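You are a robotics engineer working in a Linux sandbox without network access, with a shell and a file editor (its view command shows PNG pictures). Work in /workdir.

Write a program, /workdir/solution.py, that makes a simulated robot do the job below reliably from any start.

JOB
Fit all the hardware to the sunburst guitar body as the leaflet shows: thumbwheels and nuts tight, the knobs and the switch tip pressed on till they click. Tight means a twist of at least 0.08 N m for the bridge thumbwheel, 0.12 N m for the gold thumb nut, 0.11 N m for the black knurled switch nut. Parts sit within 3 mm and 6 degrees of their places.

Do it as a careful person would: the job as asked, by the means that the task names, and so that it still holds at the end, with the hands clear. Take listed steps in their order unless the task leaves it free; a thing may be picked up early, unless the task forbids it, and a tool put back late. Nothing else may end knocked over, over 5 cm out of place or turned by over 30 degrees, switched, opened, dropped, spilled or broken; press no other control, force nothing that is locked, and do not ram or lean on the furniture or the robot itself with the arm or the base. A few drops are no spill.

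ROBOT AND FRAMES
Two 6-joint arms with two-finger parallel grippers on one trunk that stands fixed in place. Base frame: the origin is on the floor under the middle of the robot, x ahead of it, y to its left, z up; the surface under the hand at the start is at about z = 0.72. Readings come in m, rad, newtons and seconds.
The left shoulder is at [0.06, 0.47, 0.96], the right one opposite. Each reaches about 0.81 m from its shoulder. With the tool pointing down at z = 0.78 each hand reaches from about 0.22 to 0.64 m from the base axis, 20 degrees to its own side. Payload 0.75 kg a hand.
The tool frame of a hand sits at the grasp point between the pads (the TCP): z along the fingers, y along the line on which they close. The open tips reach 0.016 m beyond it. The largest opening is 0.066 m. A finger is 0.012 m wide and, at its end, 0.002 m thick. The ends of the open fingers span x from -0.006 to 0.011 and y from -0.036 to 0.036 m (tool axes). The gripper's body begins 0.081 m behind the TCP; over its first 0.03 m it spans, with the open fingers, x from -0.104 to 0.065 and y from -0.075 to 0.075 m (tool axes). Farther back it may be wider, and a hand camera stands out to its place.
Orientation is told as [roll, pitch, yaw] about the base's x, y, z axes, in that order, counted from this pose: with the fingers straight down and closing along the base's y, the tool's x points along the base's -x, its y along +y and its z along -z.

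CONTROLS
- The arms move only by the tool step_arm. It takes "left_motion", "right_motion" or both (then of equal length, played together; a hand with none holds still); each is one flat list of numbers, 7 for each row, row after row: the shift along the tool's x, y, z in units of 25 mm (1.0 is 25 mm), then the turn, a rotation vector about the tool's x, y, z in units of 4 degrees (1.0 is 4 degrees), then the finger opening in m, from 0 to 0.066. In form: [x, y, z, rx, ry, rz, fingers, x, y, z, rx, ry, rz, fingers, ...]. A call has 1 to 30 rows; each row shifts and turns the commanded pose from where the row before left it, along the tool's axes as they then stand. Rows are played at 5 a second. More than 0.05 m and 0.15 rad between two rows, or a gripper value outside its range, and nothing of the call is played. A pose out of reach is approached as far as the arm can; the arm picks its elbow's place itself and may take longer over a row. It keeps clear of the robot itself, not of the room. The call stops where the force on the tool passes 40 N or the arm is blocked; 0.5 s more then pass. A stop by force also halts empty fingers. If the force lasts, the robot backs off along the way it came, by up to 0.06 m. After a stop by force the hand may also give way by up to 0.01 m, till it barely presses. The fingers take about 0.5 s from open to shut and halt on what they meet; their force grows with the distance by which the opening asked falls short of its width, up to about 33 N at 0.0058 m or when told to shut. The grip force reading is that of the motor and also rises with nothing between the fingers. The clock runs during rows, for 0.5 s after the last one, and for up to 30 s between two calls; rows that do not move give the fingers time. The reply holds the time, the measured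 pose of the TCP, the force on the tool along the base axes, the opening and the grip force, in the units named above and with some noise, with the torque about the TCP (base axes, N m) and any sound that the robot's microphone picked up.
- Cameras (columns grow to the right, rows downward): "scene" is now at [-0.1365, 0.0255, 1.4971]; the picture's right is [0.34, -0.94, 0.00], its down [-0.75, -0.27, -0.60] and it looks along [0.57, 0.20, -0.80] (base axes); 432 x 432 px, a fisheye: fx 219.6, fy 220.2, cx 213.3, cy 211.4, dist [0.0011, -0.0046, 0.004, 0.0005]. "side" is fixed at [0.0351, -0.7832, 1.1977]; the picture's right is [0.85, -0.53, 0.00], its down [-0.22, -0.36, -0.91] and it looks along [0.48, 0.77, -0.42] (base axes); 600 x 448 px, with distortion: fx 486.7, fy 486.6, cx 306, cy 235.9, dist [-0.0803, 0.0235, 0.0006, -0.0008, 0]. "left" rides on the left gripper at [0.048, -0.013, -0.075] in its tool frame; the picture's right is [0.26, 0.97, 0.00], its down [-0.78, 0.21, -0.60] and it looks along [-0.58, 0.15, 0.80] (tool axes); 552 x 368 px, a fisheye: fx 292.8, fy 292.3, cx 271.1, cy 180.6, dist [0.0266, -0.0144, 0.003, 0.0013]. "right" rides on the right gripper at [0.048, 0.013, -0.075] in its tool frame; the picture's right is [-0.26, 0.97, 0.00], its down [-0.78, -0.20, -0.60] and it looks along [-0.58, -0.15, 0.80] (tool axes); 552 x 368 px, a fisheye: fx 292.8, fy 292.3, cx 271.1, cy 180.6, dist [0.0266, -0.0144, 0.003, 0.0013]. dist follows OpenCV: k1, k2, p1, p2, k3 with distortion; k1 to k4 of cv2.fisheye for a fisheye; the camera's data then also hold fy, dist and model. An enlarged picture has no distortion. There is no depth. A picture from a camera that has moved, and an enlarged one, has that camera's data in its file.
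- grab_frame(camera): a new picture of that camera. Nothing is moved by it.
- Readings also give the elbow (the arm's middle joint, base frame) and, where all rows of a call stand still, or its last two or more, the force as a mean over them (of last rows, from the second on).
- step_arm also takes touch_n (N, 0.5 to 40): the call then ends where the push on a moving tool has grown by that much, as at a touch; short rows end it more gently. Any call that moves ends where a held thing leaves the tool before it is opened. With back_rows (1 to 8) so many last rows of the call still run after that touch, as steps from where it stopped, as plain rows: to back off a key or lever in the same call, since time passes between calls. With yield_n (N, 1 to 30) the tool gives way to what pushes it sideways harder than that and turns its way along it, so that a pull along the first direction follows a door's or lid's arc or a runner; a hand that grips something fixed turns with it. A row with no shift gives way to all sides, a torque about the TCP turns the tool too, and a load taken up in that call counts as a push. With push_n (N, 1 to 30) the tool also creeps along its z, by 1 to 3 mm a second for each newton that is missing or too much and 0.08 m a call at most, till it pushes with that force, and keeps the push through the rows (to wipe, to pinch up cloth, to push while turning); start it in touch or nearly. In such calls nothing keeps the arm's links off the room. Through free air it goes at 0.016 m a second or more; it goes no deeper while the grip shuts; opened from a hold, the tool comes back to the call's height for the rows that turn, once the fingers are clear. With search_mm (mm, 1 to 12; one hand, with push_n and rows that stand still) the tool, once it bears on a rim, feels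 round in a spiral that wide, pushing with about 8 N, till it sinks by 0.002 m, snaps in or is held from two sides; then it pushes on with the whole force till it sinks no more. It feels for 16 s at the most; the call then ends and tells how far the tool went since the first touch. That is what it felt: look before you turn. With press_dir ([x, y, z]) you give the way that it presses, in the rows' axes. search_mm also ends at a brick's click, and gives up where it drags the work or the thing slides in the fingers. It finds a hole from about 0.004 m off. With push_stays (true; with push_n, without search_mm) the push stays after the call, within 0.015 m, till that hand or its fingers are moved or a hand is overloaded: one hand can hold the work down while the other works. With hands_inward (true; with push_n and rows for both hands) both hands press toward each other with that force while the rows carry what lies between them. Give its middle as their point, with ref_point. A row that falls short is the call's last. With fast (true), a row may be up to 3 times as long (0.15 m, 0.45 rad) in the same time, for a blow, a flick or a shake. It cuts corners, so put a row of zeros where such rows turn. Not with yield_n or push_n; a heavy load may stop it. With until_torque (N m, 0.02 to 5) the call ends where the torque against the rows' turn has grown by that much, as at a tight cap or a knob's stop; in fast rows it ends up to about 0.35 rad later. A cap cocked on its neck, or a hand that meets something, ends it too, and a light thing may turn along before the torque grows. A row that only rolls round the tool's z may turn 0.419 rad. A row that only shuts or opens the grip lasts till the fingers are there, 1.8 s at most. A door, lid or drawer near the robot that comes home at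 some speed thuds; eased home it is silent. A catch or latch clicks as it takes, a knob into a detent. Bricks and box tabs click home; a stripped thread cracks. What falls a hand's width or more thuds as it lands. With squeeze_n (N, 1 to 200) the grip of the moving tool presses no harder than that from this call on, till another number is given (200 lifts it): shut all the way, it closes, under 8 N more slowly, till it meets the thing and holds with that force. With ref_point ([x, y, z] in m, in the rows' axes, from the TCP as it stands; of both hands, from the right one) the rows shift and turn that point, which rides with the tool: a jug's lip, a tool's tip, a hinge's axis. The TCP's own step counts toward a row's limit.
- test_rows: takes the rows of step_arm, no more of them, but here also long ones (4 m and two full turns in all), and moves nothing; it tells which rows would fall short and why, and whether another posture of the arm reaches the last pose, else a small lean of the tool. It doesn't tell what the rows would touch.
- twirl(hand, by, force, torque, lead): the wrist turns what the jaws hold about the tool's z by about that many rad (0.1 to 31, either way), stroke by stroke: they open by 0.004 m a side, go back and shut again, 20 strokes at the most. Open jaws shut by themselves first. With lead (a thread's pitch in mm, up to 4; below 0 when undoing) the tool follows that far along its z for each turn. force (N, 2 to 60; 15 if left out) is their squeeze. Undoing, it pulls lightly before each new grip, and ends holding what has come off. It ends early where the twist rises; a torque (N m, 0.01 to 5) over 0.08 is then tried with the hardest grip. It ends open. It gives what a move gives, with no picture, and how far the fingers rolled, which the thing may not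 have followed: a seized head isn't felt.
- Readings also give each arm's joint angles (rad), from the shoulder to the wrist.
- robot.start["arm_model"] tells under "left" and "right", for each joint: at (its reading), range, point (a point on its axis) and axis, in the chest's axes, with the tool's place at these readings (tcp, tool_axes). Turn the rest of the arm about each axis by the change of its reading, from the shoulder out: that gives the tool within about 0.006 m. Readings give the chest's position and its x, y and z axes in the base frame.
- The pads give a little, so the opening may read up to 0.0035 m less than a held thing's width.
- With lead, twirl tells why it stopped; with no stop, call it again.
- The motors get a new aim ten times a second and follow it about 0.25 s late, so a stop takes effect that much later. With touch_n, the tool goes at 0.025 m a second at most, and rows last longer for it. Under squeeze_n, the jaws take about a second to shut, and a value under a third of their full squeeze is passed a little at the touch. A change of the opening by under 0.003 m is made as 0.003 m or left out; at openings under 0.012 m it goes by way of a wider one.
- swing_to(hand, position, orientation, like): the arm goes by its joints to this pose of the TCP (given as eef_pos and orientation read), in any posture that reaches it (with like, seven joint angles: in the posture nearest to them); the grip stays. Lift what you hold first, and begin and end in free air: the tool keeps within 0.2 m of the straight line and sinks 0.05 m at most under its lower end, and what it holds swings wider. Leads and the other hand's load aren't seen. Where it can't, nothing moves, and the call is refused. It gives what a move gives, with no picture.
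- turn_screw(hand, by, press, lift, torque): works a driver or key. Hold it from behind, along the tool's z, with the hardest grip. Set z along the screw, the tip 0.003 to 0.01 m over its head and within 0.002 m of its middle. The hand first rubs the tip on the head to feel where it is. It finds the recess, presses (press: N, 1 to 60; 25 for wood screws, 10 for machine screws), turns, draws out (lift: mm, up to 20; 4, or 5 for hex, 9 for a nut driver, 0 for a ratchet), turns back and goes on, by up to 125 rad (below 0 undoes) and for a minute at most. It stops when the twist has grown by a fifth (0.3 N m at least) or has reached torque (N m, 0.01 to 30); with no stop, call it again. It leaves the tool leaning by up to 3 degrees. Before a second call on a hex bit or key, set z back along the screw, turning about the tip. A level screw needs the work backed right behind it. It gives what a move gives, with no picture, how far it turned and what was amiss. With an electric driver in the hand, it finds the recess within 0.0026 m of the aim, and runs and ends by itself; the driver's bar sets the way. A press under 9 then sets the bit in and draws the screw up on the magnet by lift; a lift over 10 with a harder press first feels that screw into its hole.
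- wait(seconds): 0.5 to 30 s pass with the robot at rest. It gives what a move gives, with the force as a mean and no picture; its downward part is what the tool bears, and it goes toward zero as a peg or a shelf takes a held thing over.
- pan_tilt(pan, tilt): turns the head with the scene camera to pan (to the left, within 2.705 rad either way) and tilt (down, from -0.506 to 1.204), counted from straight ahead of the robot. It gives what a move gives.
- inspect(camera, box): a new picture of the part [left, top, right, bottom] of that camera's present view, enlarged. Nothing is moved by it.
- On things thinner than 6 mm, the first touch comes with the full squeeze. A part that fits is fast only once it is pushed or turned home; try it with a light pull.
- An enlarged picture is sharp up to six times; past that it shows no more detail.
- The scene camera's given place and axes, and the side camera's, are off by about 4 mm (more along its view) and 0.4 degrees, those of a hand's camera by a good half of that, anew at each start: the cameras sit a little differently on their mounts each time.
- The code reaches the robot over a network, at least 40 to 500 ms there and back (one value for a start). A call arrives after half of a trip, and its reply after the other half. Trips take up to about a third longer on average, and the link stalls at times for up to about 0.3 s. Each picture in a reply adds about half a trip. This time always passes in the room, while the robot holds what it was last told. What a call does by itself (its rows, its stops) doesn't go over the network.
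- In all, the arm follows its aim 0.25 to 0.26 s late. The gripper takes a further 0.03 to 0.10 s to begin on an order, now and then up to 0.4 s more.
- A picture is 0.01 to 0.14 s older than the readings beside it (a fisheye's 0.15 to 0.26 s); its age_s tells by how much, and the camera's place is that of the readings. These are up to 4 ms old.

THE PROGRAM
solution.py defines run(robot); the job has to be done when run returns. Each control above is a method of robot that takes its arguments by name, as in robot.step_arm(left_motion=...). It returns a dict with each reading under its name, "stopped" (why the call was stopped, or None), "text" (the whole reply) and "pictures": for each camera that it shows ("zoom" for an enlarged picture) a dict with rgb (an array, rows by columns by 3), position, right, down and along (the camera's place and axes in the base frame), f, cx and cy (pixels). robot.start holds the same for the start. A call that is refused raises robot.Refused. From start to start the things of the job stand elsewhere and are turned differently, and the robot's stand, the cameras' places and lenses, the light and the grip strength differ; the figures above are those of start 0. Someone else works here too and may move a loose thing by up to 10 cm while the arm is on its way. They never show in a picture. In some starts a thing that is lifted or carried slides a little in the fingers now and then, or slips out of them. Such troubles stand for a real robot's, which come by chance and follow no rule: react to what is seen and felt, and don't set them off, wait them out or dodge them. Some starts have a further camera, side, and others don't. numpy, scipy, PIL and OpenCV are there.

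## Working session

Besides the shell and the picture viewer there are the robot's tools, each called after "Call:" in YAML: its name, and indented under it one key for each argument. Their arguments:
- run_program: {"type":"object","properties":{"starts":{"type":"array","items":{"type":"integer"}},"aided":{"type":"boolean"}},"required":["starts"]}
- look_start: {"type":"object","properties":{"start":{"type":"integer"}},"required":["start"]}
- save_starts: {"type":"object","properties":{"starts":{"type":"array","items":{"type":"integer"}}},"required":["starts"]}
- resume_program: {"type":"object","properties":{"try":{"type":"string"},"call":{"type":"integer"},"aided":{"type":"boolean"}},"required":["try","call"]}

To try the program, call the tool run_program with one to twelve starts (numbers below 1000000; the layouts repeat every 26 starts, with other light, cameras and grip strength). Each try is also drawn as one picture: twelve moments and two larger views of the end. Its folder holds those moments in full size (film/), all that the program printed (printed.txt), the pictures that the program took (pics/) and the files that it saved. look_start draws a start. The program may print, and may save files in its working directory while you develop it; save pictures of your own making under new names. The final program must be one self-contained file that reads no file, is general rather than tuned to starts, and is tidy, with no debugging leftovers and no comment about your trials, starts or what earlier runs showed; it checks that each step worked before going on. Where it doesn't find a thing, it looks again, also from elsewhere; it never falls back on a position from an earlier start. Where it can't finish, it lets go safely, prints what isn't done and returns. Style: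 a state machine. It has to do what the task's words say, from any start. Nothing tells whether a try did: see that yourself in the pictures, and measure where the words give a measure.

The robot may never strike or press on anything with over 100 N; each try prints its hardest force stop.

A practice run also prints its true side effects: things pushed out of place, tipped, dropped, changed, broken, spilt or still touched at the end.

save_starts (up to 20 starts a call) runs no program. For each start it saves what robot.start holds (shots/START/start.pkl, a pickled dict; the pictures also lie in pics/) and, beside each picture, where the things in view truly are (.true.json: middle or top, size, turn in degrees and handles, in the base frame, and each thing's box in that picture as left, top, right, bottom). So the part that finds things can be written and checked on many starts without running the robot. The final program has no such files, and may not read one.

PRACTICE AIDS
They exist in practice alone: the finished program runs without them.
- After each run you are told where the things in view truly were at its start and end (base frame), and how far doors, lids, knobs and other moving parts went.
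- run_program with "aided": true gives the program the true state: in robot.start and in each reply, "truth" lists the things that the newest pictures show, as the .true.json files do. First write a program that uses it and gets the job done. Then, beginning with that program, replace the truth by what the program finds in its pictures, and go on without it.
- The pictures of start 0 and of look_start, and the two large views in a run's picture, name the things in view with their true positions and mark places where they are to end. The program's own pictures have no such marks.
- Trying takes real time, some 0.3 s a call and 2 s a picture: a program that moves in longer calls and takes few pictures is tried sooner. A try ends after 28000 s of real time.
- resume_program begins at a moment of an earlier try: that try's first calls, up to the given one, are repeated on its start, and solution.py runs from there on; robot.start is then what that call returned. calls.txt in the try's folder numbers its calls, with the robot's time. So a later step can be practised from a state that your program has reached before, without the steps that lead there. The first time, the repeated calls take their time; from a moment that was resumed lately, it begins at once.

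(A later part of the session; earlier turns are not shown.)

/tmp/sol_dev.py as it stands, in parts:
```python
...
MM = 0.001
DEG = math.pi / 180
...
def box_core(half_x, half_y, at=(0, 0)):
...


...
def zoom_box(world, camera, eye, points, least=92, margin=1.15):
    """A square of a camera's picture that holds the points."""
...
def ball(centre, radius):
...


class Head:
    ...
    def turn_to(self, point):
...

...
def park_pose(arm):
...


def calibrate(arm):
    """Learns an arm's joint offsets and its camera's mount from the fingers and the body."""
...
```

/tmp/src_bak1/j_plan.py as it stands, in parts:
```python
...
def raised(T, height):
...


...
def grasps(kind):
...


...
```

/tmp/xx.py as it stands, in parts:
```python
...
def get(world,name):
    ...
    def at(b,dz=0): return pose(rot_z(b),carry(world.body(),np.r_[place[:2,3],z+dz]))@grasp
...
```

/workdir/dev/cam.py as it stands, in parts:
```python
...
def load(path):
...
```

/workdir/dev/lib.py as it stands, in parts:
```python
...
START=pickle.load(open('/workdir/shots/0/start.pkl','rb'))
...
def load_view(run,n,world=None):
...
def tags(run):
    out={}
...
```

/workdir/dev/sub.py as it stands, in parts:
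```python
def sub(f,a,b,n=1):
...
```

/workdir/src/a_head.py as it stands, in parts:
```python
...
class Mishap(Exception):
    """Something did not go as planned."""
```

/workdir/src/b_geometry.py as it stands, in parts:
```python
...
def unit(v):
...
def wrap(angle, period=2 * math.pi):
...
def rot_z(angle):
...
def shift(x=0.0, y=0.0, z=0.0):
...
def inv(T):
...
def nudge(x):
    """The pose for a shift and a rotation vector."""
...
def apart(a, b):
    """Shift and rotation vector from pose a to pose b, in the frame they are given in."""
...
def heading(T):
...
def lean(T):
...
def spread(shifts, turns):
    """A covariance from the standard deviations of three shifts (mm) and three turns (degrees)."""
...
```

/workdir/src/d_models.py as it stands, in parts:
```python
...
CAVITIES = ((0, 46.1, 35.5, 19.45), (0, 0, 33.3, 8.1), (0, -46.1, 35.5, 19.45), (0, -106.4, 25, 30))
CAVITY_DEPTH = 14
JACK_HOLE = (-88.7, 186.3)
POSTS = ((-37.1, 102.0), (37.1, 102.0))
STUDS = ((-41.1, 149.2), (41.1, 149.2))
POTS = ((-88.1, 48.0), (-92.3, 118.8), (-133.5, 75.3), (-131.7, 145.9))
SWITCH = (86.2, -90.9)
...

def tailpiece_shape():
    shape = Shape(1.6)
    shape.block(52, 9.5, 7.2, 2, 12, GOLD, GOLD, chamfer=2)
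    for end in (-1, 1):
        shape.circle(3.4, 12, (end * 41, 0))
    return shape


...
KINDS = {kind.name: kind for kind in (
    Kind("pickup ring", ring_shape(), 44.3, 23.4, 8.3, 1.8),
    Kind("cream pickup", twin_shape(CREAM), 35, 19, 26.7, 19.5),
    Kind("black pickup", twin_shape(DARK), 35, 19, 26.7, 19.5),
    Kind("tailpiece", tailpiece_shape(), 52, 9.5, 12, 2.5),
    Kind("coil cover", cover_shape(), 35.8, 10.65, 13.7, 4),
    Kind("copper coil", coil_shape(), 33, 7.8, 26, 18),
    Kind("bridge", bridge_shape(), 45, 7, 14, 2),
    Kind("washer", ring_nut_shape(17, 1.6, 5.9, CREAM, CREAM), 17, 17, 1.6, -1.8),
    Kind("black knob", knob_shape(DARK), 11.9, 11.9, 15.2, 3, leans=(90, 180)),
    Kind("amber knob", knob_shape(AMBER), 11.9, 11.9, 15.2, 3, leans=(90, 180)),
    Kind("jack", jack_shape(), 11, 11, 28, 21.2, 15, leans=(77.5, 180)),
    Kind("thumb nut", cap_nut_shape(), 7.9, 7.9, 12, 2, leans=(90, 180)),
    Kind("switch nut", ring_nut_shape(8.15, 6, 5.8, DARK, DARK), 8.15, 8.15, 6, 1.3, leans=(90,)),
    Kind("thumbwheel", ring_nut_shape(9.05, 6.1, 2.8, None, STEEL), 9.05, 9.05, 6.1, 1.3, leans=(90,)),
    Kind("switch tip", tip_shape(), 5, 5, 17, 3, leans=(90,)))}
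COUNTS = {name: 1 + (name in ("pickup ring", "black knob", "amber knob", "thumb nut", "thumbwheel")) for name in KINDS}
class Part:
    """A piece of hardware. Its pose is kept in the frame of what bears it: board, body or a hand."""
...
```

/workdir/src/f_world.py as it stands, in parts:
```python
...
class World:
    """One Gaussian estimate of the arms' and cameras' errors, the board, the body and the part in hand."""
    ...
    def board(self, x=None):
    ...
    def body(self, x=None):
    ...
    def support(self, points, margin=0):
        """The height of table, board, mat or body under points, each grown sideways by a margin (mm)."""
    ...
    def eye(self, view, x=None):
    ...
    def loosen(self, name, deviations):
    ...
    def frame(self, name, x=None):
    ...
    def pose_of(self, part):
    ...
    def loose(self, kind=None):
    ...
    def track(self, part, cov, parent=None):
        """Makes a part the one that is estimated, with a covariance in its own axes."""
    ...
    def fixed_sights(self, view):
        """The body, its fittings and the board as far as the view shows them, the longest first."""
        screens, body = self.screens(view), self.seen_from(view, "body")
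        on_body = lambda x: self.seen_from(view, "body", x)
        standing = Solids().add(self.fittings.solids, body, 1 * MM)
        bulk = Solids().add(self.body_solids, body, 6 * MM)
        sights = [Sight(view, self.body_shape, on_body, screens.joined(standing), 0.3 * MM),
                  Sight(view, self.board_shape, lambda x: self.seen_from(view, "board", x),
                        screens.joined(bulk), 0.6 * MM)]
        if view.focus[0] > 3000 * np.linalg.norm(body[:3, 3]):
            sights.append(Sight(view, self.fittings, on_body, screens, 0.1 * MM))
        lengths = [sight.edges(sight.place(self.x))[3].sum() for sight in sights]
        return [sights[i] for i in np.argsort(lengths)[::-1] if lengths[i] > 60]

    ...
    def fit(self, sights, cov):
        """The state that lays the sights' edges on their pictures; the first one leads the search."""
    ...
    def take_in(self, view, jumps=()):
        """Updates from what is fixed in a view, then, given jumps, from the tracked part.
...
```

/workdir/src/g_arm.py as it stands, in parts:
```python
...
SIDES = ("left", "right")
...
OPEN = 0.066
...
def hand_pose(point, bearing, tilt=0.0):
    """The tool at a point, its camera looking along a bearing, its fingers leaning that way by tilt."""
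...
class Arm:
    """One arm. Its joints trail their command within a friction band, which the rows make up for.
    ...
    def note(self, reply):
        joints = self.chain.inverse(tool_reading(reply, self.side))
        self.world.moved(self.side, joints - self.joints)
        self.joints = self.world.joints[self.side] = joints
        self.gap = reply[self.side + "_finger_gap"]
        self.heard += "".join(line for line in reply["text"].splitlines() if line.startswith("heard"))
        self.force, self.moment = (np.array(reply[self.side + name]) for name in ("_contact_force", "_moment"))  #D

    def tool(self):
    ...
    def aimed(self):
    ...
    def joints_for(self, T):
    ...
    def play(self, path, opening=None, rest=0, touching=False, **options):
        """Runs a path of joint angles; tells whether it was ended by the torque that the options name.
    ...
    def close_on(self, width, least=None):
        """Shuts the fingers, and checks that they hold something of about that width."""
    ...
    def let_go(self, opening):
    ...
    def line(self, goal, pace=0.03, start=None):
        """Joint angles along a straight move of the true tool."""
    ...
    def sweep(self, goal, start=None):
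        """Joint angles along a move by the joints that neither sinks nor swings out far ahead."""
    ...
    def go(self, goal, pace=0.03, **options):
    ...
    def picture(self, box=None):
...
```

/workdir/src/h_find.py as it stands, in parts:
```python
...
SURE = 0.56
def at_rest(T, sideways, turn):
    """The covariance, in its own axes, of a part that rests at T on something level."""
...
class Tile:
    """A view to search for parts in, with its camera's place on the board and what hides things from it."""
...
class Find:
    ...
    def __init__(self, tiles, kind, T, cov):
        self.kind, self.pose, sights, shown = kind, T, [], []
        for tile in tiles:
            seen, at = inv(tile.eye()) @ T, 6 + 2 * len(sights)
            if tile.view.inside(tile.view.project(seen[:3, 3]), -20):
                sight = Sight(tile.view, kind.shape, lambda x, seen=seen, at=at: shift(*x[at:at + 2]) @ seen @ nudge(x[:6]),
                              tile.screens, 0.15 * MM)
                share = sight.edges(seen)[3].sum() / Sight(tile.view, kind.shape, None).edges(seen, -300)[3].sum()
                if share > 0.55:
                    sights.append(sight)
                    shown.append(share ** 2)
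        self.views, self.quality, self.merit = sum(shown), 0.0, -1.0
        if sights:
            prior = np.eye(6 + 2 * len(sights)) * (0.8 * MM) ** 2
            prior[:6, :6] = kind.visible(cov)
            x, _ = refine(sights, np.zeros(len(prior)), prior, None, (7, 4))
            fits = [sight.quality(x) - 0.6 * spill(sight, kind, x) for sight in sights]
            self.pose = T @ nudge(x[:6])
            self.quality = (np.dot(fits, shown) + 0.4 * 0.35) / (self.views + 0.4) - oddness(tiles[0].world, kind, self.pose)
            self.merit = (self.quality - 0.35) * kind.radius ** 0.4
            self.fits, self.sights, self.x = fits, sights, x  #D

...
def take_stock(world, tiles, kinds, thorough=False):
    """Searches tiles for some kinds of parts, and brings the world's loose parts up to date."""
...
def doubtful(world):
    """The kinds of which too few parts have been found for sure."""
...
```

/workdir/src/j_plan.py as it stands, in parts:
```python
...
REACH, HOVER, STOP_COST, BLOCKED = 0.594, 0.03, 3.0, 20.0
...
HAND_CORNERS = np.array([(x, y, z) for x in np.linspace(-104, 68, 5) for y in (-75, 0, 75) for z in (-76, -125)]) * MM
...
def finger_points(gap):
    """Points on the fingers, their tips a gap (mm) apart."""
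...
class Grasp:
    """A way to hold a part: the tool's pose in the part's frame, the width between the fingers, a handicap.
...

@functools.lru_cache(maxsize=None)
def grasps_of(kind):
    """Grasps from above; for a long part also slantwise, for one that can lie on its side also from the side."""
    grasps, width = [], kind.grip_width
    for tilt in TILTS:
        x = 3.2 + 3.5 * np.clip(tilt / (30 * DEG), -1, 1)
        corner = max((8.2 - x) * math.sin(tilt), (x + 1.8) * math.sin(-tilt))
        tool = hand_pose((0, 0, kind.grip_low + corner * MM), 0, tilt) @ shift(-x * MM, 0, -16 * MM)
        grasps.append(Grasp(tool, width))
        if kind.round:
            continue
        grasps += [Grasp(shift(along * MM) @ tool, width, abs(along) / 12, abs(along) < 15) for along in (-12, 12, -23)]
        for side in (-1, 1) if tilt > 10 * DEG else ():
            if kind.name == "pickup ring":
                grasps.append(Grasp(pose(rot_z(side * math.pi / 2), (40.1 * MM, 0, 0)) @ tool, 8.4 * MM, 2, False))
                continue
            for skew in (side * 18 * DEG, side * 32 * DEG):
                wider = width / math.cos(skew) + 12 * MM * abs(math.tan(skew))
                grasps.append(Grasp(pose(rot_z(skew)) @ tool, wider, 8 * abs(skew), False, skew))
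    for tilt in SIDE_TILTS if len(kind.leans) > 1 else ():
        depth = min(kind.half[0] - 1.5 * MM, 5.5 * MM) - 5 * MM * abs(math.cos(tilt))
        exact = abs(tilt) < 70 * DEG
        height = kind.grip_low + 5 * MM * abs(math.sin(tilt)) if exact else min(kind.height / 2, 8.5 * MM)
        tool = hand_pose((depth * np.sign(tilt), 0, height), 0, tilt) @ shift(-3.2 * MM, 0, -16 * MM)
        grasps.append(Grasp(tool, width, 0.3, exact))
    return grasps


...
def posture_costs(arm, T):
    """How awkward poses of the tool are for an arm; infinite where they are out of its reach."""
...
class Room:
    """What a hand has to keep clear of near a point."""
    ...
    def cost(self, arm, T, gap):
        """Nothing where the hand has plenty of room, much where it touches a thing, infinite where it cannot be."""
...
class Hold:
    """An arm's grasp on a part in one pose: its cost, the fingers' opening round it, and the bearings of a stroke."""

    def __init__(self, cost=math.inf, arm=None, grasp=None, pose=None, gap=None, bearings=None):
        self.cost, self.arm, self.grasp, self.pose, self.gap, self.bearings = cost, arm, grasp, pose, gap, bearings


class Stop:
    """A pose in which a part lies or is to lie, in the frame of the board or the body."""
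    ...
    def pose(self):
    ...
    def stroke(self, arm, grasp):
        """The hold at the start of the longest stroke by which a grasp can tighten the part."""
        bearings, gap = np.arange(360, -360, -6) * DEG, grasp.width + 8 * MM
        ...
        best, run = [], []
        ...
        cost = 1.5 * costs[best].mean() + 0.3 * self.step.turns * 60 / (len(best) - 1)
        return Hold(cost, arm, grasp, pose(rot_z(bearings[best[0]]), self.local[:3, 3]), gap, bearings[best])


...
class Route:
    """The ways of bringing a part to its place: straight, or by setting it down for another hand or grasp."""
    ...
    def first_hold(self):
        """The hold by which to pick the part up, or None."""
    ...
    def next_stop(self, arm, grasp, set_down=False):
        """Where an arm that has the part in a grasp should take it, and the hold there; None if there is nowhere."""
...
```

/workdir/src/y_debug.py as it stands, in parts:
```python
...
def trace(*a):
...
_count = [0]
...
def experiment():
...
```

View /workdir/start0/pics/000_scene.png

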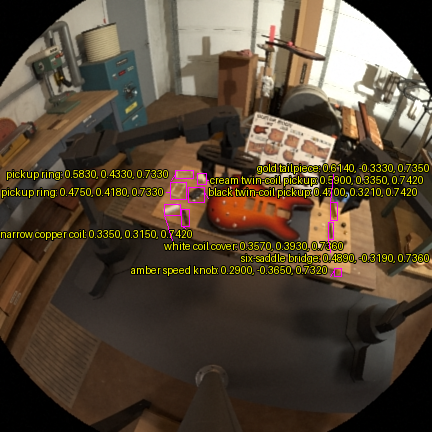

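```bash
cd /workdir; cp -r src /tmp/src_bak2
cat > src/k_handle.py <<'EOF'


# ---------------------------------------------------------------- handling

CLEARANCE, TWIST, HARDEST_PUSH = 0.042, 0.2, 30.0
HELD = (spread(0.08, 0.15), spread(np.array([1.5, 0.4, 1.5]), np.array([1.5, 5, 1.5])),
        spread(np.array([4, 0.6, 4]), np.array([3, 14, 3])))
SEATED = (spread(0.1, 0.1), spread(np.array([0.7, 0.7, 3]), 2), spread(4, 8))


def travel(arm, goal, opening=None):
    """Goes to a pose by way of a height at which the hand and its load clear everything."""
    world, here = arm.world, arm.aimed()
    way = apart(here, goal)
    if np.linalg.norm(way[:2]) > 0.02 or np.linalg.norm(way[3:]) > 0.25:
        points = np.vstack([finger_points(60), HAND_CORNERS] + [
            carry(part.local, part.kind.corners) for part in world.parts if part.parent == arm.side])
        up, over = (raised(T, max(0.0, world.body()[2, 3] + CLEARANCE - carry(T, points)[:, 2].min())) for T in (here, goal))
        path = arm.line(up) if up[2, 3] > here[2, 3] + 2 * MM else []
        arm.play(path + arm.sweep(raised(over, 8 * MM), up), opening)
    arm.go(goal, 0.02, opening=opening, rest=1)


def rise(arm):
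    arm.go(raised(arm.tool(), HOVER), 0.012, rest=1)


def look(arm, points=None, jumps=()):
    """Takes a picture, enlarged round the points if there are any, and updates the world from it."""
    world = arm.world
    box = None if points is None else zoom_box(world, arm.side, arm.tool() @ world.lens(arm.side), points, 110, 1.25)
    return world.take_in(arm.picture(box), jumps)


def around(world, part, *points):
    """The corners of a part, and some room round further points."""
    return np.vstack([carry(world.pose_of(part), part.kind.corners)] + [ball(point, 0.02) for point in points])


def vantage(arm, point, distance, bearing):
    """A pose from which a hand's camera sees a point between the fingers: steeply, and about along a bearing."""
    lens = arm.world.mount[arm.side][:3, 3]
    back = shift(*-(lens + distance * unit(np.array([-0.36, -lens[1] / 0.091, 1]))))
    turns, tilts = np.mgrid[-180:180:15, -17:44:12].reshape(2, -1)
    poses = np.array([hand_pose(point, bearing + turn * DEG, tilt * DEG) for turn, tilt in zip(turns, tilts)]) @ back
    costs = 0.3 * posture_costs(arm, poses) + ((tilts + 17) / 20) ** 2 + (turns / 70) ** 2
    room = Room(arm.world, point)
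    return next((poses[i] for i in np.argsort(costs) if costs[i] + room.cost(arm, poses[i], OPEN) < BLOCKED), None)


def take_tile(arm, T, point):
    """Goes to a pose and takes an enlarged picture round a point, to search for parts in."""
    world = arm.world
    travel(arm, T, OPEN)
    look(arm)
    view = arm.picture(zoom_box(world, arm.side, arm.tool() @ world.lens(arm.side), [point], 240))
    trace("TAG", view.number, "tile", point * 1e3)  #D
    world.take_in(view)
    return Tile(world, view)


def aligned(kind, T, like):
    """The pose T of a part, spun about its axis as near to another pose as its symmetry allows."""
    turn = heading(inv(T) @ like)
    return T @ pose(rot_z(turn if kind.round else math.pi * round(turn / math.pi)))


def see_lying(arm, part):
    """Looks closely at a loose part; tells whether it lies about where it did."""
    world, T = arm.world, arm.world.pose_of(part)
    level = abs(part.kind.leans - lean(T)).min() < 5 * DEG
    jumps = [at_rest(T, sideways, turn) + spread(0.3, 0.2 if level else 3) for sideways, turn in ((0.1, 0.1), (3, 5), (9, 18))]
    seen = look(arm, around(world, part, carry(T, part.kind.middle)), jumps)
    trace("LYING", part.kind.name, part.parent, seen, part.quality, apart(T, world.pose_of(part)) * 1e3)  #D
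    return seen and part.quality > (0.42 if part.parent == "board" else 0.3)


def see_held(arm, part, *points):
    """Looks at a held part, and gives its height above the body."""
    world = arm.world
    if not look(arm, around(world, part, *points), HELD):
        raise Mishap("the part is not seen in the fingers")
    note_status(world, part)  #D
    return (inv(world.body()) @ world.pose_of(part))[2, 3]


def close_in(arm, part, goal):
    """Lowers the open fingers round a part, to the pose that goal() gives, looking on the way."""
    for height in (8 * MM, 0, 0, 0):
        arm.go(raised(goal(), height), 0.008, rest=1)
        look(arm, around(arm.world, part), SEATED[:2])
        miss = apart(goal(), arm.tool())[:3]
        trace("grasp miss", miss * 1e3)  #D
        if np.linalg.norm(miss) < 1.6 * MM and abs(miss[2]) < 1.0 * MM:
            return
    if np.linalg.norm(miss) > 2.5 * MM:
        raise Mishap("the fingers do not get round the part")


def take_hold(arm, part, grasp):
    """Shuts the fingers on a part, which squares it to their faces, and follows it in the hand from then on."""
    world, kind, tool = arm.world, part.kind, grasp.tool
    miss = apart(np.eye(4), inv(arm.tool()) @ aligned(kind, world.pose_of(part), arm.tool() @ inv(tool)) @ tool)
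    arm.close_on(grasp.width, min(grasp.width, kind.grip_width))
    if grasp.skew:
        skews = np.linspace(0, grasp.skew, 12)
        tool = pose(rot_z(np.interp(arm.gap + MM, skewed_width(kind, skews), skews) - grasp.skew)) @ tool
    part.parent, part.local = arm.side, nudge(miss * (1, 0, 1, 0, 1, 0)) @ inv(tool)
    world.track(part, spread(np.array([0.8, 0.5, 0.8]), np.array([1.5, 2.5, 8 if grasp.skew else 1.5])))


def set_down(arm, part, parent, hold):
    """Sets a held part down in the pose of a hold, and lets go."""
    world = arm.world

    def goal(height):
        T = world.frame(parent) @ hold.pose @ inv(part.local)
        tips = carry(T, finger_points(round(hold.gap / MM)))
        return raised(T, max(height, (world.support(tips) - tips[:, 2]).max()))

    travel(arm, goal(HOVER))
    look(arm)
    arm.go(goal(7 * MM), 0.01, rest=1)
    look(arm, None, HELD)
    arm.go(goal(0.0), 0.004, rest=1, touching=True)
    part.parent, part.local, world.tracked = parent, hold.pose, None
    arm.let_go(hold.gap)
    rise(arm)


def wiggle(arm, start, radius, depth):
    """Joint angles that circle ever wider round a pose of the tool as they sink, and end in the middle."""
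    shares = np.linspace(0, 1, 13)[1:]
    radii = np.where(shares < 1, radius * np.minimum(1, 0.35 + 1.7 * shares), 0)
    return [arm.joints_for(shift(r * math.cos(15.6 * s), r * math.sin(15.6 * s), -depth * s) @ start)
            for r, s in zip(radii, shares)]


def insert(arm, part, step, turn):
    """Feeds a held part onto its seat and slides it down as far as it goes without force."""
    world = arm.world
    goal = lambda z: world.body() @ step.place(z, turn) @ inv(part.local)
    height = lambda: see_held(arm, part, carry(world.body(), step.place(max(step.final, 0))[:3, 3]))
    aside = world.body()[:3, 1] * -math.copysign(step.aside, goal(0)[:3, 0] @ world.body()[:3, 1])
    travel(arm, shift(*aside) @ goal(step.entry + 20 * MM))
    if not look(arm):
        raise Mishap("the body is not seen")
    height()
    arm.go(goal(step.entry + 7 * MM), 0.008, rest=1)
    height()
    for _ in range(6):
        arm.go(goal(step.entry + 2.5 * MM), 0.003, rest=1)
        height()
        if step.shallow:
            arm.go(goal(step.release - MM), 0.0015, rest=1, touching=True)
            if height() < step.entry + MM and step.offset(inv(world.body()) @ world.pose_of(part)) < 0.7 * MM:
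                return
        else:
            touch = goal(step.entry - 1.5 * MM)
            arm.play(arm.line(touch, 0.0015) + wiggle(arm, touch, 1.6 * MM, 2 * MM), rest=1, touching=True)
            if height() < step.entry - 1.7 * MM:
                break
    else:
        raise Mishap("the part does not find its seat")
    for z in ((step.entry + step.release) / 2 - 2 * MM, step.release - 0.5 * MM, step.release - 2 * MM):
        arm.go(goal(z), 0.003, rest=1, touching=True)
        if height() < step.release + MM:
            break


def press(arm, step):
    """Pushes the gripped part down by little steps until it clicks, then eases off; tells whether it did click."""
    clicked, start = lambda: "snap" in arm.heard or "click" in arm.heard, arm.aimed()
    for depth in np.arange(2, 15, 1.3) * MM:
        if not clicked() and arm.force[2] < HARDEST_PUSH:
            arm.go(raised(start, -depth), 0.002, rest=1, touching=True)
    arm.go(raised(start, arm.tool()[2, 3] - start[2, 3]), 0.003, touching=True)
    return clicked()


def arc(arm, step, tool, bearings, heights, pace=8 * DEG):
    """Joint angles that take a grasp round a seat's axis, between two bearings and two heights."""
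    rows = math.ceil(abs(bearings[1] - bearings[0]) / pace)
    return [arm.joints_for(arm.world.body() @ step.place(z, bearing) @ tool)
            for bearing, z in np.linspace(*np.array([bearings, heights]).T, rows + 1)[1:]]


def stroke(arm, step, tool, bearings, z):
    """Turns the gripped part from one bearing toward the other; gives the angle turned and whether it went stiff."""
    lead = step.pitch * (bearings[1] - bearings[0]) / (2 * math.pi)
    stiff = arm.play(arc(arm, step, tool, bearings, (z, max(z + lead, step.final - MM))), touching=True, until_torque=TWIST)
    reached = heading(inv(arm.world.body()) @ arm.tool() @ inv(tool))
    middle = sum(bearings) / 2
    return bearings[0] - middle - wrap(reached - middle), stiff


def screw_down(arm, part, step, hold):
    """Turns a gripped nut, stroke by stroke, until it stands at the end of its thread and stays stiff."""
    world, tool, (first, last) = arm.world, hold.grasp.tool, hold.bearings
    upright = tool[2, 2] < -0.98
    z = mark = part.local[2, 3]
    stops = idle = 0
    while True:
        turned, stiff = stroke(arm, step, tool, hold.bearings, z - (0.3 * MM if idle < 4 else 1.5 * MM))
        arm.let_go(hold.gap)
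        back = arc(arm, step, tool, (first - turned, first), (z + 0.3 * MM,) * 2, (18 if upright else 8) * DEG)
        arm.play(back, rest=1, fast=bool(upright))
        part.local = step.place(z if stiff else max(z - 0.7 * step.pitch * turned / (2 * math.pi), step.final))
        world.track(part, spread(np.array([0.15, 0.15, 0.8]), 0.3))
        look(arm, around(world, part, carry(world.body(), part.local[:3, 3])), SEATED[:2])
        z = part.local[2, 3]
        stops = (stops + 1 if turned < 35 * DEG else 1) if stiff else 0
        mark, idle = (z, 0) if z < mark - 0.4 * MM else (mark, idle + turned + 0.2)
        trace("STROKE turned", turned / DEG, "stiff", stiff, "z %.2f" % (z / MM), (part.local[:2, 3] - step.at) * 1e3, "idle", idle, "q", part.quality)  #D
        if stops >= 3 or idle > 12:
            return z < step.final + 1.8 * MM
        arm.go(world.body() @ step.place(z, first) @ tool, 0.003)
        arm.close_on(hold.grasp.width)
EOF
cat > src/l_job.py <<'EOF'


# ---------------------------------------------------------------- the job

class Step:
    """One part to fit. Its underside meets the seat at entry, slides to release, and is home at final (mm)."""

    def __init__(self, name, at, entry, release, final=None, pitch=0.0, aside=0.0):
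        self.kind, self.at, self.pitch, self.aside = KINDS[name], np.array(at) * MM, pitch * MM, aside * MM
        self.entry, self.release, self.final = entry * MM, release * MM, (release if final is None else final) * MM
        self.clicks, self.shallow = name.endswith(("knob", "tip")), entry - release < 3
        self.turns = (self.release - self.final) / self.pitch if pitch else 0

    def place(self, z, turn=0.0):
        return pose(rot_z(turn), (*self.at, z))

    def offset(self, T):
        return np.linalg.norm(T[:2, 3] - self.at)

    def square(self, T):
        """Whether a pose on the body is over the seat, upright and turned the right way."""
        turned = not self.kind.round and abs(wrap(heading(T), math.pi)) > 5 * DEG
        return self.offset(T) < 2.8 * MM and lean(T) < 5 * DEG and not turned


STEPS = (*(Step("thumbwheel", at, 21.1, 4.2, 1.8, pitch=0.75) for at in POSTS),
         Step("tailpiece", (0, STUDS[0][1]), 22.1, 3.0, aside=28),
         Step("bridge", (0, POSTS[0][1]), 21.1, 8.0, aside=28),
         *(Step("thumb nut", at, 22.1, 22.1, 14.7, pitch=1.0) for at in STUDS),
         *(Step(name, cavity[:2], 0, -CAVITY_DEPTH)
           for name, cavity in zip(("black pickup", "copper coil", "cream pickup"), CAVITIES)),
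         *(Step("pickup ring", cavity[:2], 12.7, 0) for cavity in (CAVITIES[0], CAVITIES[2])),
         Step("coil cover", (0, 0), 12.4, 0),
         *(Step(name, at, 13.2, 4.9, 2.4) for name, at in zip(("amber knob",) * 2 + ("black knob",) * 2, POTS)),
         Step("jack", JACK_HOLE, 0, -18),
         Step("washer", SWITCH, 9.1, 3.0, 0),
         Step("switch nut", SWITCH, 9.1, 7.4, 1.6, pitch=1.0),
         Step("switch tip", SWITCH, 23.1, 14.0, 10.0))

State = enum.Enum("State", "SURVEY NEXT PLAN SEARCH PICK CARRY INSERT PRESS RELEASE CHECK REGRIP SCREW RECOVER GIVE_UP DONE")


class Job:
    """The state machine. Each state is the method of its name, which gives the state that follows."""

    TRIES = 14

    def __init__(self, robot):
        self.world = World(robot.start)
        self.arms = [Arm(robot, self.world, side) for side in SIDES]
        self.head, self.arm, self.steps = Head(robot, self.world), self.arms[0], list(STEPS)
        self.step = self.part = self.route = self.hold = self.last_seen = None
        self.tries, self.fastened, self.felt = 0, False, False
        self.steps = dev_steps(self.steps)  #D

    def run(self):
        state = State.SURVEY
        while state is not State.DONE:
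            self.tries += state in (State.PICK, State.SEARCH, State.REGRIP, State.RECOVER)
            if self.tries > self.TRIES:
                state = State.GIVE_UP
            note_state(self, state)  #D
            try:
                state = getattr(self, state.name.lower())()
            except (Mishap, ValueError, IndexError, cv2.error) as mishap:
                print("%s: %s" % (self.step.kind.name if self.step else "survey", mishap))
                note_mishap(self, state, mishap)  #D
                state = State.DONE if state is State.GIVE_UP else State.RECOVER

    def use(self, arm):
        """Makes an arm the working one, after parking the other."""
        if arm is not self.arm:
            travel(self.arm, park_pose(self.arm))
        self.arm = arm
        return arm

    def tiles(self, spots, distance):
        """Pictures round points, each taken by the nearer arm and turned by an angle from its bearing."""
        tiles = []
        for point, turn in spots:
            for arm in sorted(self.arms, key=lambda arm: np.linalg.norm(arm.chain.shoulder - point)):
                T = vantage(arm, point, distance, arm.bearing(point) + turn * DEG)
                if T is not None:
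                    tiles.append(take_tile(self.use(arm), T, point))
                    break
        return tiles

    def scan(self, spots, distance, kinds):
        tiles = self.tiles(spots, distance)
        if tiles:
            take_stock(self.world, tiles, kinds)
            take_stock(self.world, tiles, doubtful(self.world), thorough=True)
        note_stock(self.world)  #D

    def examine(self, kind):
        """Looks closely, from two sides, at each find of a kind that is unsure or does not stand upright."""
        world = self.world
        for _ in range(3):
            unsure = [part for part in world.loose(kind) if not part.find.examined
                      and (part.find.quality < SURE or lean(part.local) > 10 * DEG)]
            if unsure:
                point = carry(world.pose_of(unsure[0]), kind.middle)
                self.scan([(point, -70), (point, 70)], 0.22, [kind])
                for part in world.loose(kind):
                    part.find.examined |= np.linalg.norm(world.pose_of(part)[:3, 3] - point) < 0.04

    def survey(self):
        world = self.world
        for arm in self.arms:
            arm.play(arm.sweep(park_pose(arm)))
        world.take_in(self.head.turn_to(world.body()[:3, 3]))
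        world.take_in(self.head.picture(carry(world.board(), np.c_[box_core(200, 250), np.zeros(4)] * MM)))
        for arm in self.arms:
            if not calibrate(self.use(arm)):
                raise Mishap("the %s hand does not see the body" % arm.side)
        rows = ((0.12, 0.34), (0.03, 0.38), (-0.06, 0.34), (-0.15, 0.38))
        spots = [(carry(world.board(), np.array([x, side * y, 0])), 0) for side in (-1, 1) for x, y in rows]
        self.last_seen = spots[1][0]
        self.scan(spots, 0.33, list(KINDS.values()))
        return State.NEXT

    def next(self):
        if not self.steps:
            self.park()
            print("All the hardware is fitted.")
            return State.DONE
        self.step, self.part, self.tries, self.fastened, self.felt = self.steps.pop(0), None, 0, False, False
        self.world.loosen("body", (0.7 * MM, 0.7 * MM, 0.25 * DEG))
        return State.PLAN

    def plan(self):
        if self.part not in self.world.parts:
            self.examine(self.step.kind)
        parts = [self.part] if self.part in self.world.parts else self.world.loose(self.step.kind)
        for self.part in sorted(parts, key=lambda part: (part.parent != "body", lean(part.local) > 10 * DEG)):
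            self.route = Route(self.world, self.arms, self.part, self.step)
            self.hold = self.route.first_hold()
            note_plan(self)  #D
            if self.hold:
                return State.PICK
        return State.SEARCH

    def search(self):
        """Looks for the part where it was last seen, then ever farther from there, then from other sides."""
        world, kind = self.world, self.step.kind
        if self.part in world.parts:
            self.last_seen = carry(world.pose_of(self.part), kind.middle)
            world.parts.remove(self.part)
        self.part = world.tracked = None
        near = np.r_[self.last_seen[:2], world.support(self.last_seen[None])]
        batches = [[(near + (0.03, 0, 0), -50), (near - (0.03, 0, 0), 50)]]
        for turn, xs, ys in ((0, (0.11, -0.02, -0.15), np.arange(-2, 3) * 0.18), (80, (0.16, 0.04, -0.08, -0.2), np.arange(-3, 4) * 0.17)):
            grid = carry(world.board(), np.array([(x, y, 0) for x in xs for y in ys]))
            grid[:, 2] = world.support(grid)
            grid = grid[np.argsort(np.linalg.norm(grid - near, axis=1))]
            batches += [[(point, turn) for point in sorted(grid[i:i + 4], key=lambda p: p[1])] for i in range(0, len(grid), 4)]
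        for batch in batches:
            self.scan(batch, 0.31, [kind])
            self.examine(kind)
            if sum(part.kind is kind for part in world.parts) == COUNTS[kind.name]:
                break
        return State.PLAN if world.loose(kind) else State.GIVE_UP

    def pick(self):
        world, part, hold = self.world, self.part, self.hold
        arm, planned = self.use(hold.arm), lambda: world.frame(part.parent) @ hold.pose
        found = lambda: aligned(part.kind, world.pose_of(part), planned())
        self.last_seen, self.fastened, self.felt = found()[:3, 3], False, False
        travel(arm, raised(planned() @ hold.grasp.tool, HOVER), hold.gap)
        look(arm)
        world.track(part, at_rest(found(), 2.5, 4))
        if not see_lying(arm, part):
            return State.SEARCH
        moved = apart(planned(), found())
        if np.linalg.norm(moved[:3]) > 5 * MM or np.linalg.norm(moved[3:]) > 10 * DEG:
            return State.PLAN
        close_in(arm, part, lambda: found() @ hold.grasp.tool)
        take_hold(arm, part, hold.grasp)
        rise(arm)
        return State.CARRY

    def carry(self, set_down_only=False):
        arm, part, planned = self.arm, self.part, self.hold.grasp
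        see_held(arm, part)
        trace("HELD", arm.gap * 1e3, apart(inv(planned.tool), part.local) * 1e3, part.quality)  #D
        way = (self.route.next_stop(arm, Grasp(inv(part.local), planned.width, exact=planned.exact), set_down_only)
               or self.route.next_stop(arm, planned, True))
        if way is None:
            return State.GIVE_UP
        stop, self.hold = way
        trace("WAY", "goal" if stop.step else stop.parent, self.hold.cost, stop.to_go, self.hold.pose[:3, 3] * 1e3)  #D
        if stop is self.route.goal:
            return State.INSERT
        set_down(arm, part, stop.parent, self.hold)
        return State.PLAN

    def insert(self):
        arm, part, step = self.arm, self.part, self.step
        arm.heard = ""
        insert(arm, part, step, heading(self.hold.pose))
        tool = inv(part.local)
        self.world.track(part, spread(np.array([0.4, 0.4, 1.5]), 1), "body")
        if step.pitch:
            stroke(arm, step, tool, self.hold.bearings, min(part.local[2, 3], step.release) - 1.5 * MM)
        return State.PRESS if step.clicks else State.RELEASE

    def press(self):
        self.fastened = press(self.arm, self.step)
        return State.RELEASE

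    def release(self):
        self.arm.let_go(self.hold.gap)
        rise(self.arm)
        return State.CHECK

    def check(self):
        """Looks at the part on its seat, and decides whether it is home, needs more work, or has to be taken again."""
        world, arm, part, step = self.world, self.arm, self.part, self.step
        look(arm)
        world.track(part, spread(np.array([0.5, 0.5, 2]), 1))
        seen = look(arm, around(world, part, carry(world.body(), step.place(max(step.final, 0))[:3, 3])), SEATED)
        note_check(self, seen)  #D
        if not seen and not self.felt:
            return State.REGRIP
        height, fastening = part.local[2, 3] - step.final, step.pitch or step.clicks
        if not step.square(part.local) or part.local[2, 3] > step.entry + 1.5 * MM:
            return State.PLAN
        if fastening and not self.fastened:
            return State.REGRIP
        if height > (3.5 if fastening else 2.5) * MM:
            return State.PLAN
        part.fitted, part.local, world.tracked = True, step.place(step.final), None
        print("Fitted: %s" % step.kind.name)
        return State.NEXT

    def regrip(self):
        """Grips the part where it sits on its seat, to turn it, to press it or to feel that it is there."""
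        world, part, step = self.world, self.part, self.step
        stop = Stop(world, part, "body", step.place(min(part.local[2, 3], step.release) if step.pitch else part.local[2, 3]), step)
        holds = [hold for arm in self.arms for hold in stop.holds(arm, grasps_of(part.kind))]
        hold = min(holds, key=lambda hold: hold.cost + (hold.grasp.handicap + 0.5 * (hold.arm is not self.arm) if hold.arm else 0))
        if hold.arm is None:
            return State.SEARCH
        arm, self.hold = self.use(hold.arm), hold
        note_plan(self)  #D
        goal = lambda: world.body() @ step.place(part.local[2, 3], heading(hold.pose)) @ hold.grasp.tool
        travel(arm, raised(goal(), HOVER), hold.gap)
        look(arm)
        close_in(arm, part, goal)
        arm.heard = ""
        arm.close_on(hold.grasp.width)
        self.felt = True
        return State.RELEASE if self.fastened else State.SCREW if step.pitch else State.PRESS if step.clicks else State.RELEASE

    def screw(self):
        self.fastened = screw_down(self.arm, self.part, self.step, self.hold)
        if self.fastened:
            return State.RELEASE
        rise(self.arm)
        return State.PLAN

    def recover(self):
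        """Gets clear after a mishap, and finds out where the part is."""
        world, arm, part = self.world, self.arm, self.part
        if self.step is None:
            return State.SURVEY
        held = part in world.parts and part.parent == arm.side
        if held and arm.gap > part.kind.grip_width - 4.5 * MM:
            rise(arm)
            world.loosen("body", (2 * MM, 2 * MM, 0.7 * DEG))
            look(arm)
            if look(arm, around(world, part), HELD):
                return State.CARRY
            self.put_aside()
            return State.SEARCH
        if held:
            world.track(part, spread(3, 8), "body")
        arm.let_go(max(arm.opening, arm.gap + 8 * MM, self.step.kind.grip_width + 6 * MM))
        rise(arm)
        on_seat = part in world.parts and part.parent == "body" and self.step.offset(part.local) < 4 * MM
        return State.CHECK if on_seat and not self.felt else State.SEARCH

    def put_aside(self):
        way = self.route.next_stop(self.arm, self.hold.grasp, True)
        if way:
            set_down(self.arm, self.part, way[0].parent, way[1])

    def park(self):
        for arm in self.arms:
            travel(arm, park_pose(arm))

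    def give_up(self):
        print("Not done: " + ", ".join(step.kind.name for step in [self.step] + self.steps if step))
        if self.part and self.part.parent == self.arm.side:
            self.put_aside()
        self.arm.let_go(max(self.arm.opening, self.arm.gap + 6 * MM))
        rise(self.arm)
        if dev_go_on(self): return State.NEXT  #D
        self.park()
        return State.DONE


def run(robot):
    Job(robot).run()
EOF
cat >> src/y_debug.py <<'EOF'
import traceback
GROUPS = {"A": ("thumbwheel", "bridge"), "B": ("tailpiece", "thumb nut"), "C": ("black pickup", "copper coil", "cream pickup", "pickup ring", "coil cover"),
          "D": ("amber knob", "black knob", "jack"), "E": ("washer", "switch nut", "switch tip")}
def dev_steps(steps):
    want = DEV.get(experiment())
    if want is None: return steps
    if isinstance(want, str): return [s for s in steps if any(s.kind.name in GROUPS[g] for g in want)]
    return [steps[i] for i in want]
def dev_go_on(job):
    job.tries = 0
    if job.part and job.part.parent in SIDES: job.world.parts.remove(job.part)
    return job.step is not None
_t0 = time.time()
def note_state(job, state):
    trace("STATE", state.name, job.step.kind.name if job.step else "", "tries", job.tries, "real", time.time() - _t0, "cpu", time.process_time(), "pic", _count[0])
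def note_mishap(job, state, mishap):
    trace("MISHAP", state.name, mishap)
    if not isinstance(mishap, Mishap): traceback.print_exc(); trace(traceback.format_exc())
def note_status(world, part):
    T = inv(world.body()) @ world.pose_of(part); at = min((s.at for s in STEPS if s.kind is part.kind), key=lambda a: np.linalg.norm(a - T[:2, 3]))
    trace("STATUS xyz", (T[:3, 3] - (*at, 0)) * 1e3, "axis", T[:2, 2] / DEG, "yaw", wrap(heading(T), math.pi) / DEG, "q", part.quality)
def note_stock(world):
    trace("STOCK", len(world.parts), "; ".join("%s %s %s %d q%.2f" % (p.kind.name, p.parent[:3], np.round(p.local[:3, 3] * 1e3).astype(int), lean(p.local) / DEG, p.find.quality) for p in world.loose() if p.find.quality < 0.62 or lean(p.local) > 0.1 or p.parent == "body"))
def note_plan(job):
    h = job.hold
    if not h: return trace("PLAN none", job.part.local[:3, 3] * 1e3)
    trace("PLAN", job.part.kind.name, h.arm.side, "from", job.part.parent, job.part.local[:3, 3] * 1e3, "lean", lean(job.part.local) / DEG, "cost", h.cost, getattr(job.route, "cost", 0), "tilt", math.acos(-h.grasp.tool[2, 2]) / DEG, "exact", h.grasp.exact, "skew", h.grasp.skew / DEG, "gap", h.gap * 1e3, "arc", 0 if h.bearings is None else (h.bearings[0] - h.bearings[1]) / DEG)
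def note_check(job, seen):
    T = job.part.local
    trace("CHECK", job.step.kind.name, "seen", seen, "q", job.part.quality, "xyz", (T[:3, 3] - (*job.step.at, 0)) * 1e3, "axis", T[:2, 2] / DEG, "yaw", wrap(heading(T), math.pi) / DEG, "fastened", job.fastened)
DEV = {}
EOF
python3 - <<'EOF'
exec(open('/workdir/dev/sub.py').read())
sub('src/g_arm.py','''        self.force, self.moment = (np.array(reply[self.side + name]) for name in ("_contact_force", "_moment"))  #D
''','''        self.force = np.array(reply[self.side + "_contact_force"])
        self.moment = np.array(reply[self.side + "_moment"])  #D
''')
sub('src/h_find.py','self.views, self.quality, self.merit = sum(shown), 0.0, -1.0','self.views, self.quality, self.merit, self.examined = sum(shown), 0.0, -1.0, False')
sub('src/f_world.py','if view.focus[0] > 3000 * np.linalg.norm(body[:3, 3]):','if view.focus[0] > 2500 * inv(body)[2, 3]:')
sub('src/j_plan.py','''                wider = width / math.cos(skew) + 12 * MM * abs(math.tan(skew))
                grasps.append(Grasp(pose(rot_z(skew)) @ tool, wider, 8 * abs(skew), False, skew))''','''                grasps.append(Grasp(pose(rot_z(skew)) @ tool, skewed_width(kind, skew), 8 * abs(skew), False, skew))''')
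sub('src/j_plan.py','''@functools.lru_cache(maxsize=None)
def grasps_of''','''def skewed_width(kind, skew):
    return kind.grip_width / np.cos(skew) + 12 * MM * abs(np.tan(skew))


@functools.lru_cache(maxsize=None)
def grasps_of''')
sub('src/j_plan.py','gap, bearings[best])','gap, bearings[[best[0], best[-1]]])')
sub('src/j_plan.py','and the bearings of a stroke."""','and the ends of a stroke."""')
EOF
cat > dev/plan.py <<'EOF'
exec(open('/workdir/dev/lib.py').read())
import json,time
from multiprocessing import Pool
SEL=pickle.load(open('/tmp/sel.pkl','rb'))
class FakeRobot:
    start=START
def one(run):
    job=Job.__new__(Job); w=World(START); n=tags(run)['tile'][-1][0]; x=load_view(run,n+1)[1].x
    for name in ('board','body'): w.x[w.at[name]]=x[w.at[name]]
    arms=[Arm(FakeRobot,w,s) for s in SIDES]; w.parts=[Part(KINDS[k],'board',T,None) for k,T in SEL[run]]; out=[]; t0=time.time()
    for step in STEPS:
        parts=w.loose(step.kind)
        if not parts: out.append(step.kind.name+':missing'); continue
        part=parts[0]; txt=step.kind.name[:7]+':'
        for k in range(5):
            r=Route(w,arms,part,step); h=r.first_hold()
            if not h: txt+='NONE'; break
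            txt+='%s%d%s(%.0f)'%(h.arm.side[0].upper(),math.acos(-h.grasp.tool[2,2])/DEG+.5,'' if h.grasp.exact else 's' if h.grasp.skew else 'i',r.cost)
            way=r.next_stop(h.arm,h.grasp)
            if not way: txt+='NOWAY'; break
            stop,h2=way
            if stop.step:
                if step.pitch: txt+='/%d'%((h2.bearings[0]-h2.bearings[1])/DEG+.5)
                break
            txt+='>' if stop.parent=='body' else '>b'; part.parent,part.local=stop.parent,h2.pose
        else: txt+='LOOP'
        out.append(txt); part.fitted,part.parent,part.local=True,'body',step.place(step.final)
    print(run,np.round(w.body()[:2,3],3),'%.0fs'%(time.time()-t0),' '.join(out),flush=True)
if __name__=='__main__':
    np.set_printoptions(precision=3)
    Pool(2).map(one,[r for r in SEL if len(sys.argv)<2 or r.split('start')[1] in sys.argv[1:]],1)
EOF
ls /tmp/sel.pkl; cp /tmp/sel.pkl dev/sel.pkl; time python3 dev/plan.py
```

```text
/tmp/sel.pkl
017_start1 [0.478 0.08 ] 7s thumbwh:R0(5)>L8(2)/282 thumbwh:R0(5)>L8(2)/282 tailpie:R8(4)>L8(0) bridge:NONE thumb n:R8(7)>L8(3)/282 thumb n:R8(7)>L8(3)/282 black p:L0(0) copper :L8(1) cream p:L15(2) pickup :L0(0) pickup :L15(3) coil co:L8(1) amber k:R8(4)>L8(0) amber k:R28(5)>L0(0) black k:R0(4)>L8(1) black k:R8(4)>L8(0) jack:R8(4)>L8(0) washer:R34(6) switch :R40(17)/60 switch :R45(11)
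017_start0 [0.478 0.026] 8s thumbwh:R8(5)>L0(2)/288 thumbwh:R8(6)>L8(2)/282 tailpie:R15(4)>L8(0) bridge:R8(4)>L8(0) thumb n:R8(7)>L0(3)/282 thumb n:R8(7)>L0(3)/282 black p:L8(0) copper :L15(3) cream p:L8(6)>R15(3) pickup :L8(1) pickup :L8(6)>R15(3) coil co:L20(3) amber k:R22(3) amber k:R35(5)>L0(0) black k:R22(2) black k:R8(4)>L0(0) jack:R8(4)>L8(0) washer:R22(4) switch :R28(11)/90 switch :R45(11)
017_start10 [0.422 0.075] 8s thumbwh:R0(5)>L0(2)/288 thumbwh:R0(5)>L0(2)/282 tailpie:R0(3)>L0(0) bridge:R0(3)>L0(0) thumb n:R0(6)>L0(3)/282 thumb n:R10(7)>L0(3)/282 black p:L0(0) copper :L0(0) cream p:L8(0) pickup :L0(0) pickup :L8(1) coil co:L20(3) amber k:R22(4) amber knob:missing black k:R28(4) black k:R0(3)>L0(0) jack:R0(3)>L0(0) washer:R22(3) switch :R22(10)/90 switch :R45(11)
017_start12 [ 0.522 -0.028] 11s thumbwh:R0(7)>L15(3)/192 thumbwh:R8(10)>L22(6)/90 tailpie:R15(6)>L15(1) bridge:R20(8)>L15(2) thumb n:R8(8)>L8(4)/282 thumb n:R8(12)>L22(8)/132 black p:L22(6) copper :L8(9)>R22(5) cream p:L15(7)>R15(2) pickup :L22(6) pickup :L20(8)>R15(2) coil co:L15(9)>R22(5) amber k:R15(3) amber knob:missing black k:R15(1) black k:R46(10) jack:R40(9)>L15(2) washer:R22(4) switch :R28(11)/90 switch :R45(11)
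017_start13 [ 0.473 -0.023] 10s thumbwh:R0(5)>L8(2)/282 thumbwh:R10(7)>L15(4)/156 tailpie:R0(4)>L8(0) bridge:R15(4)>L8(0) thumb n:R0(7)>L8(3)/288 thumb n:R0(7)>L8(4)/264 black p:L15(2) copper :L8(6)>R15(2) cream p:L8(4)>R8(1) pickup :L15(3) pickup :L15(5)>R8(1) coil co:L0(6)>R15(3) amber k:R8(1) amber k:R22(4) black k:R8(1) black k:R22(4) jack:R40(8)>L8(0) washer:R15(1) switch :R15(7)/120 switch :R45(11)
017_start2 [ 0.42  -0.077] 11s thumbwh:R8(3)/162 thumbwh:R0(7)>L15(4)/156 tailpie:R0(4)>L8(1) bridge:R15(3) thumb n:R0(6)>L0(3)/282 thumb n:R0(7)>L0(4)/282 black p:L20(4) copper :L0(3)>R0(0) cream p:L10(5)>R0(0) pickup :L15(4) pickup :L15(5)>R0(0) coil co:L10(5)>R0(0) amber k:R20(2) amber k:R8(1) black k:R0(0) black k:R8(1) jack:R22(3) washer:R0(0) switch :R8(3)/282 switch :R55(11)>bR0(0)
017_start3 [0.52 0.13] 7s thumbwh:R22(6)>L8(2)/288 thumbwh:R8(5)>L8(2)/282 tailpie:R15(5)>L8(1) bridge:R22(5)>L8(1) thumb n:R8(7)>L8(3)/288 thumb n:R8(7)>L8(3)/282 black p:L0(0) copper coil:missing cream p:L8(2) pickup :L0(1) pickup :L15(1) coil co:L8(1) amber k:R8(4)>L8(0) amber k:R8(4)>L8(0) black k:R8(4)>L8(0) black k:R8(4)>L8(0) jack:R8(4)>L8(1) washer:NONE switch :R8(22)>L40(19)/54 switch :R48(17)>L34(7)
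017_start6 [0.524 0.076] 6s thumbwh:R8(6)>L15(3)/282 thumbwh:R8(7)>L15(3)/192 tailpie:R15(5)>L8(1) bridge:R15(5)>L8(1) thumb n:R8(8)>L15(4)/288 thumb n:R8(8)>L8(4)/282 black p:L8(0) copper :L8(3) cream p:L22(4) pickup :L8(1) pickup :L22(5) coil co:L15(2) amber k:R8(5)>L8(1) amber k:R8(5)>L8(1) black k:R8(5)>L8(1) black knob:missing jack:R8(5)>L15(1) washer:R46(11) switch :R46(26)/36 switch :R45(12)
017_start4 [ 0.574 -0.069] 13s thumbwh:R15(12)>L28(7)/90 thumbwh:R28(24)>L40(18)/30 tailpie:R15(10)>L28(6) bridge:R8(13)>L34(8) thumb n:R15(13)>L22(8)/132 thumb n:R15(22)>L40(17)/78 black p:L34s(21)>R40(10) copper :L28(12)>R28(6) cream pickup:missing pickup :NONE pickup :NONE coil co:L28(13)>R22(6) amber k:R15(2) amber k:R28(4) black k:R15(2) black k:R46(10) jack:R15(10)>L34(6) washer:R28(6) switch :R40(15)/78 switch :R45(11)
017_start7 [ 0.427 -0.03 ] 10s thumbwh:R0(5)>L0(2)/282 thumbwh:R10(5)>L0(2)/282 tailpie:R0(4)>L0(0) bridge:R0(4)>L0(0) thumb n:R10(7)>L0(3)/282 thumb n:R0(6)>L0(3)/282 black p:L8(1) copper :L20(4) cream p:L8(4)>R0(0) pickup :L8(1) pickup :L8(4)>R0(0) coil co:L20(4) amber k:R8(1) amber knob:missing black k:R8(1) black k:R22(3) jack:R0(3)>L8(0) washer:R8(1) switch :R8(3)/276 switch :R61(13)>bR8(0)
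017_start8 [ 0.529 -0.027] 12s thumbwh:R10(7)>L15(3)/180 thumbwh:R8(10)>L28(7)/96 tailpie:R15s(9)>L15(2) bridge:R8(7)>L22(3) thumb n:R8(8)>L8(4)/282 thumb n:R8(12)>L22(9)/126 black p:L28(6) copper :L15(10)>R22(5) cream p:L15(7)>R15(2) pickup :L28(6) pickup :L28(9)>R15(3) coil co:L15(10)>R22(6) amber k:R22(2) amber k:R8(4)>L15(1) black k:R15(2) black k:R8(4)>L15(1) jack:R8(5)>L15(2) washer:R22(4) switch :R28(12)/78 switch :R45(11)
017_start9 [ 0.572 -0.022] 11s thumbwh:R15(9)>L22(5)/126 thumbwh:R34(18)>L34(10)/66 tailpie:R28(16)>L35(10) bridge:R15s(13)>L28(5) thumb n:R15(11)>L15(7)/180 thumb n:R15(16)>L28(13)/90 black p:L40(10) copper coil:missing cream p:L28s(16)>R28(5) pickup :L22(16)>bL40(11) pickup :L28i(14)>R28(5) coil co:L35(20)>R40(11) amber k:R22(4) amber k:R15(6)>L15(2) black k:R22(3) black k:R15(6)>L15(2) jack:R15(7)>L22(3) washer:R34(7) switch :R40(20)/48 switch :NONE
real	1m1.756s
user	1m56.346s
sys	0m0.105s
```

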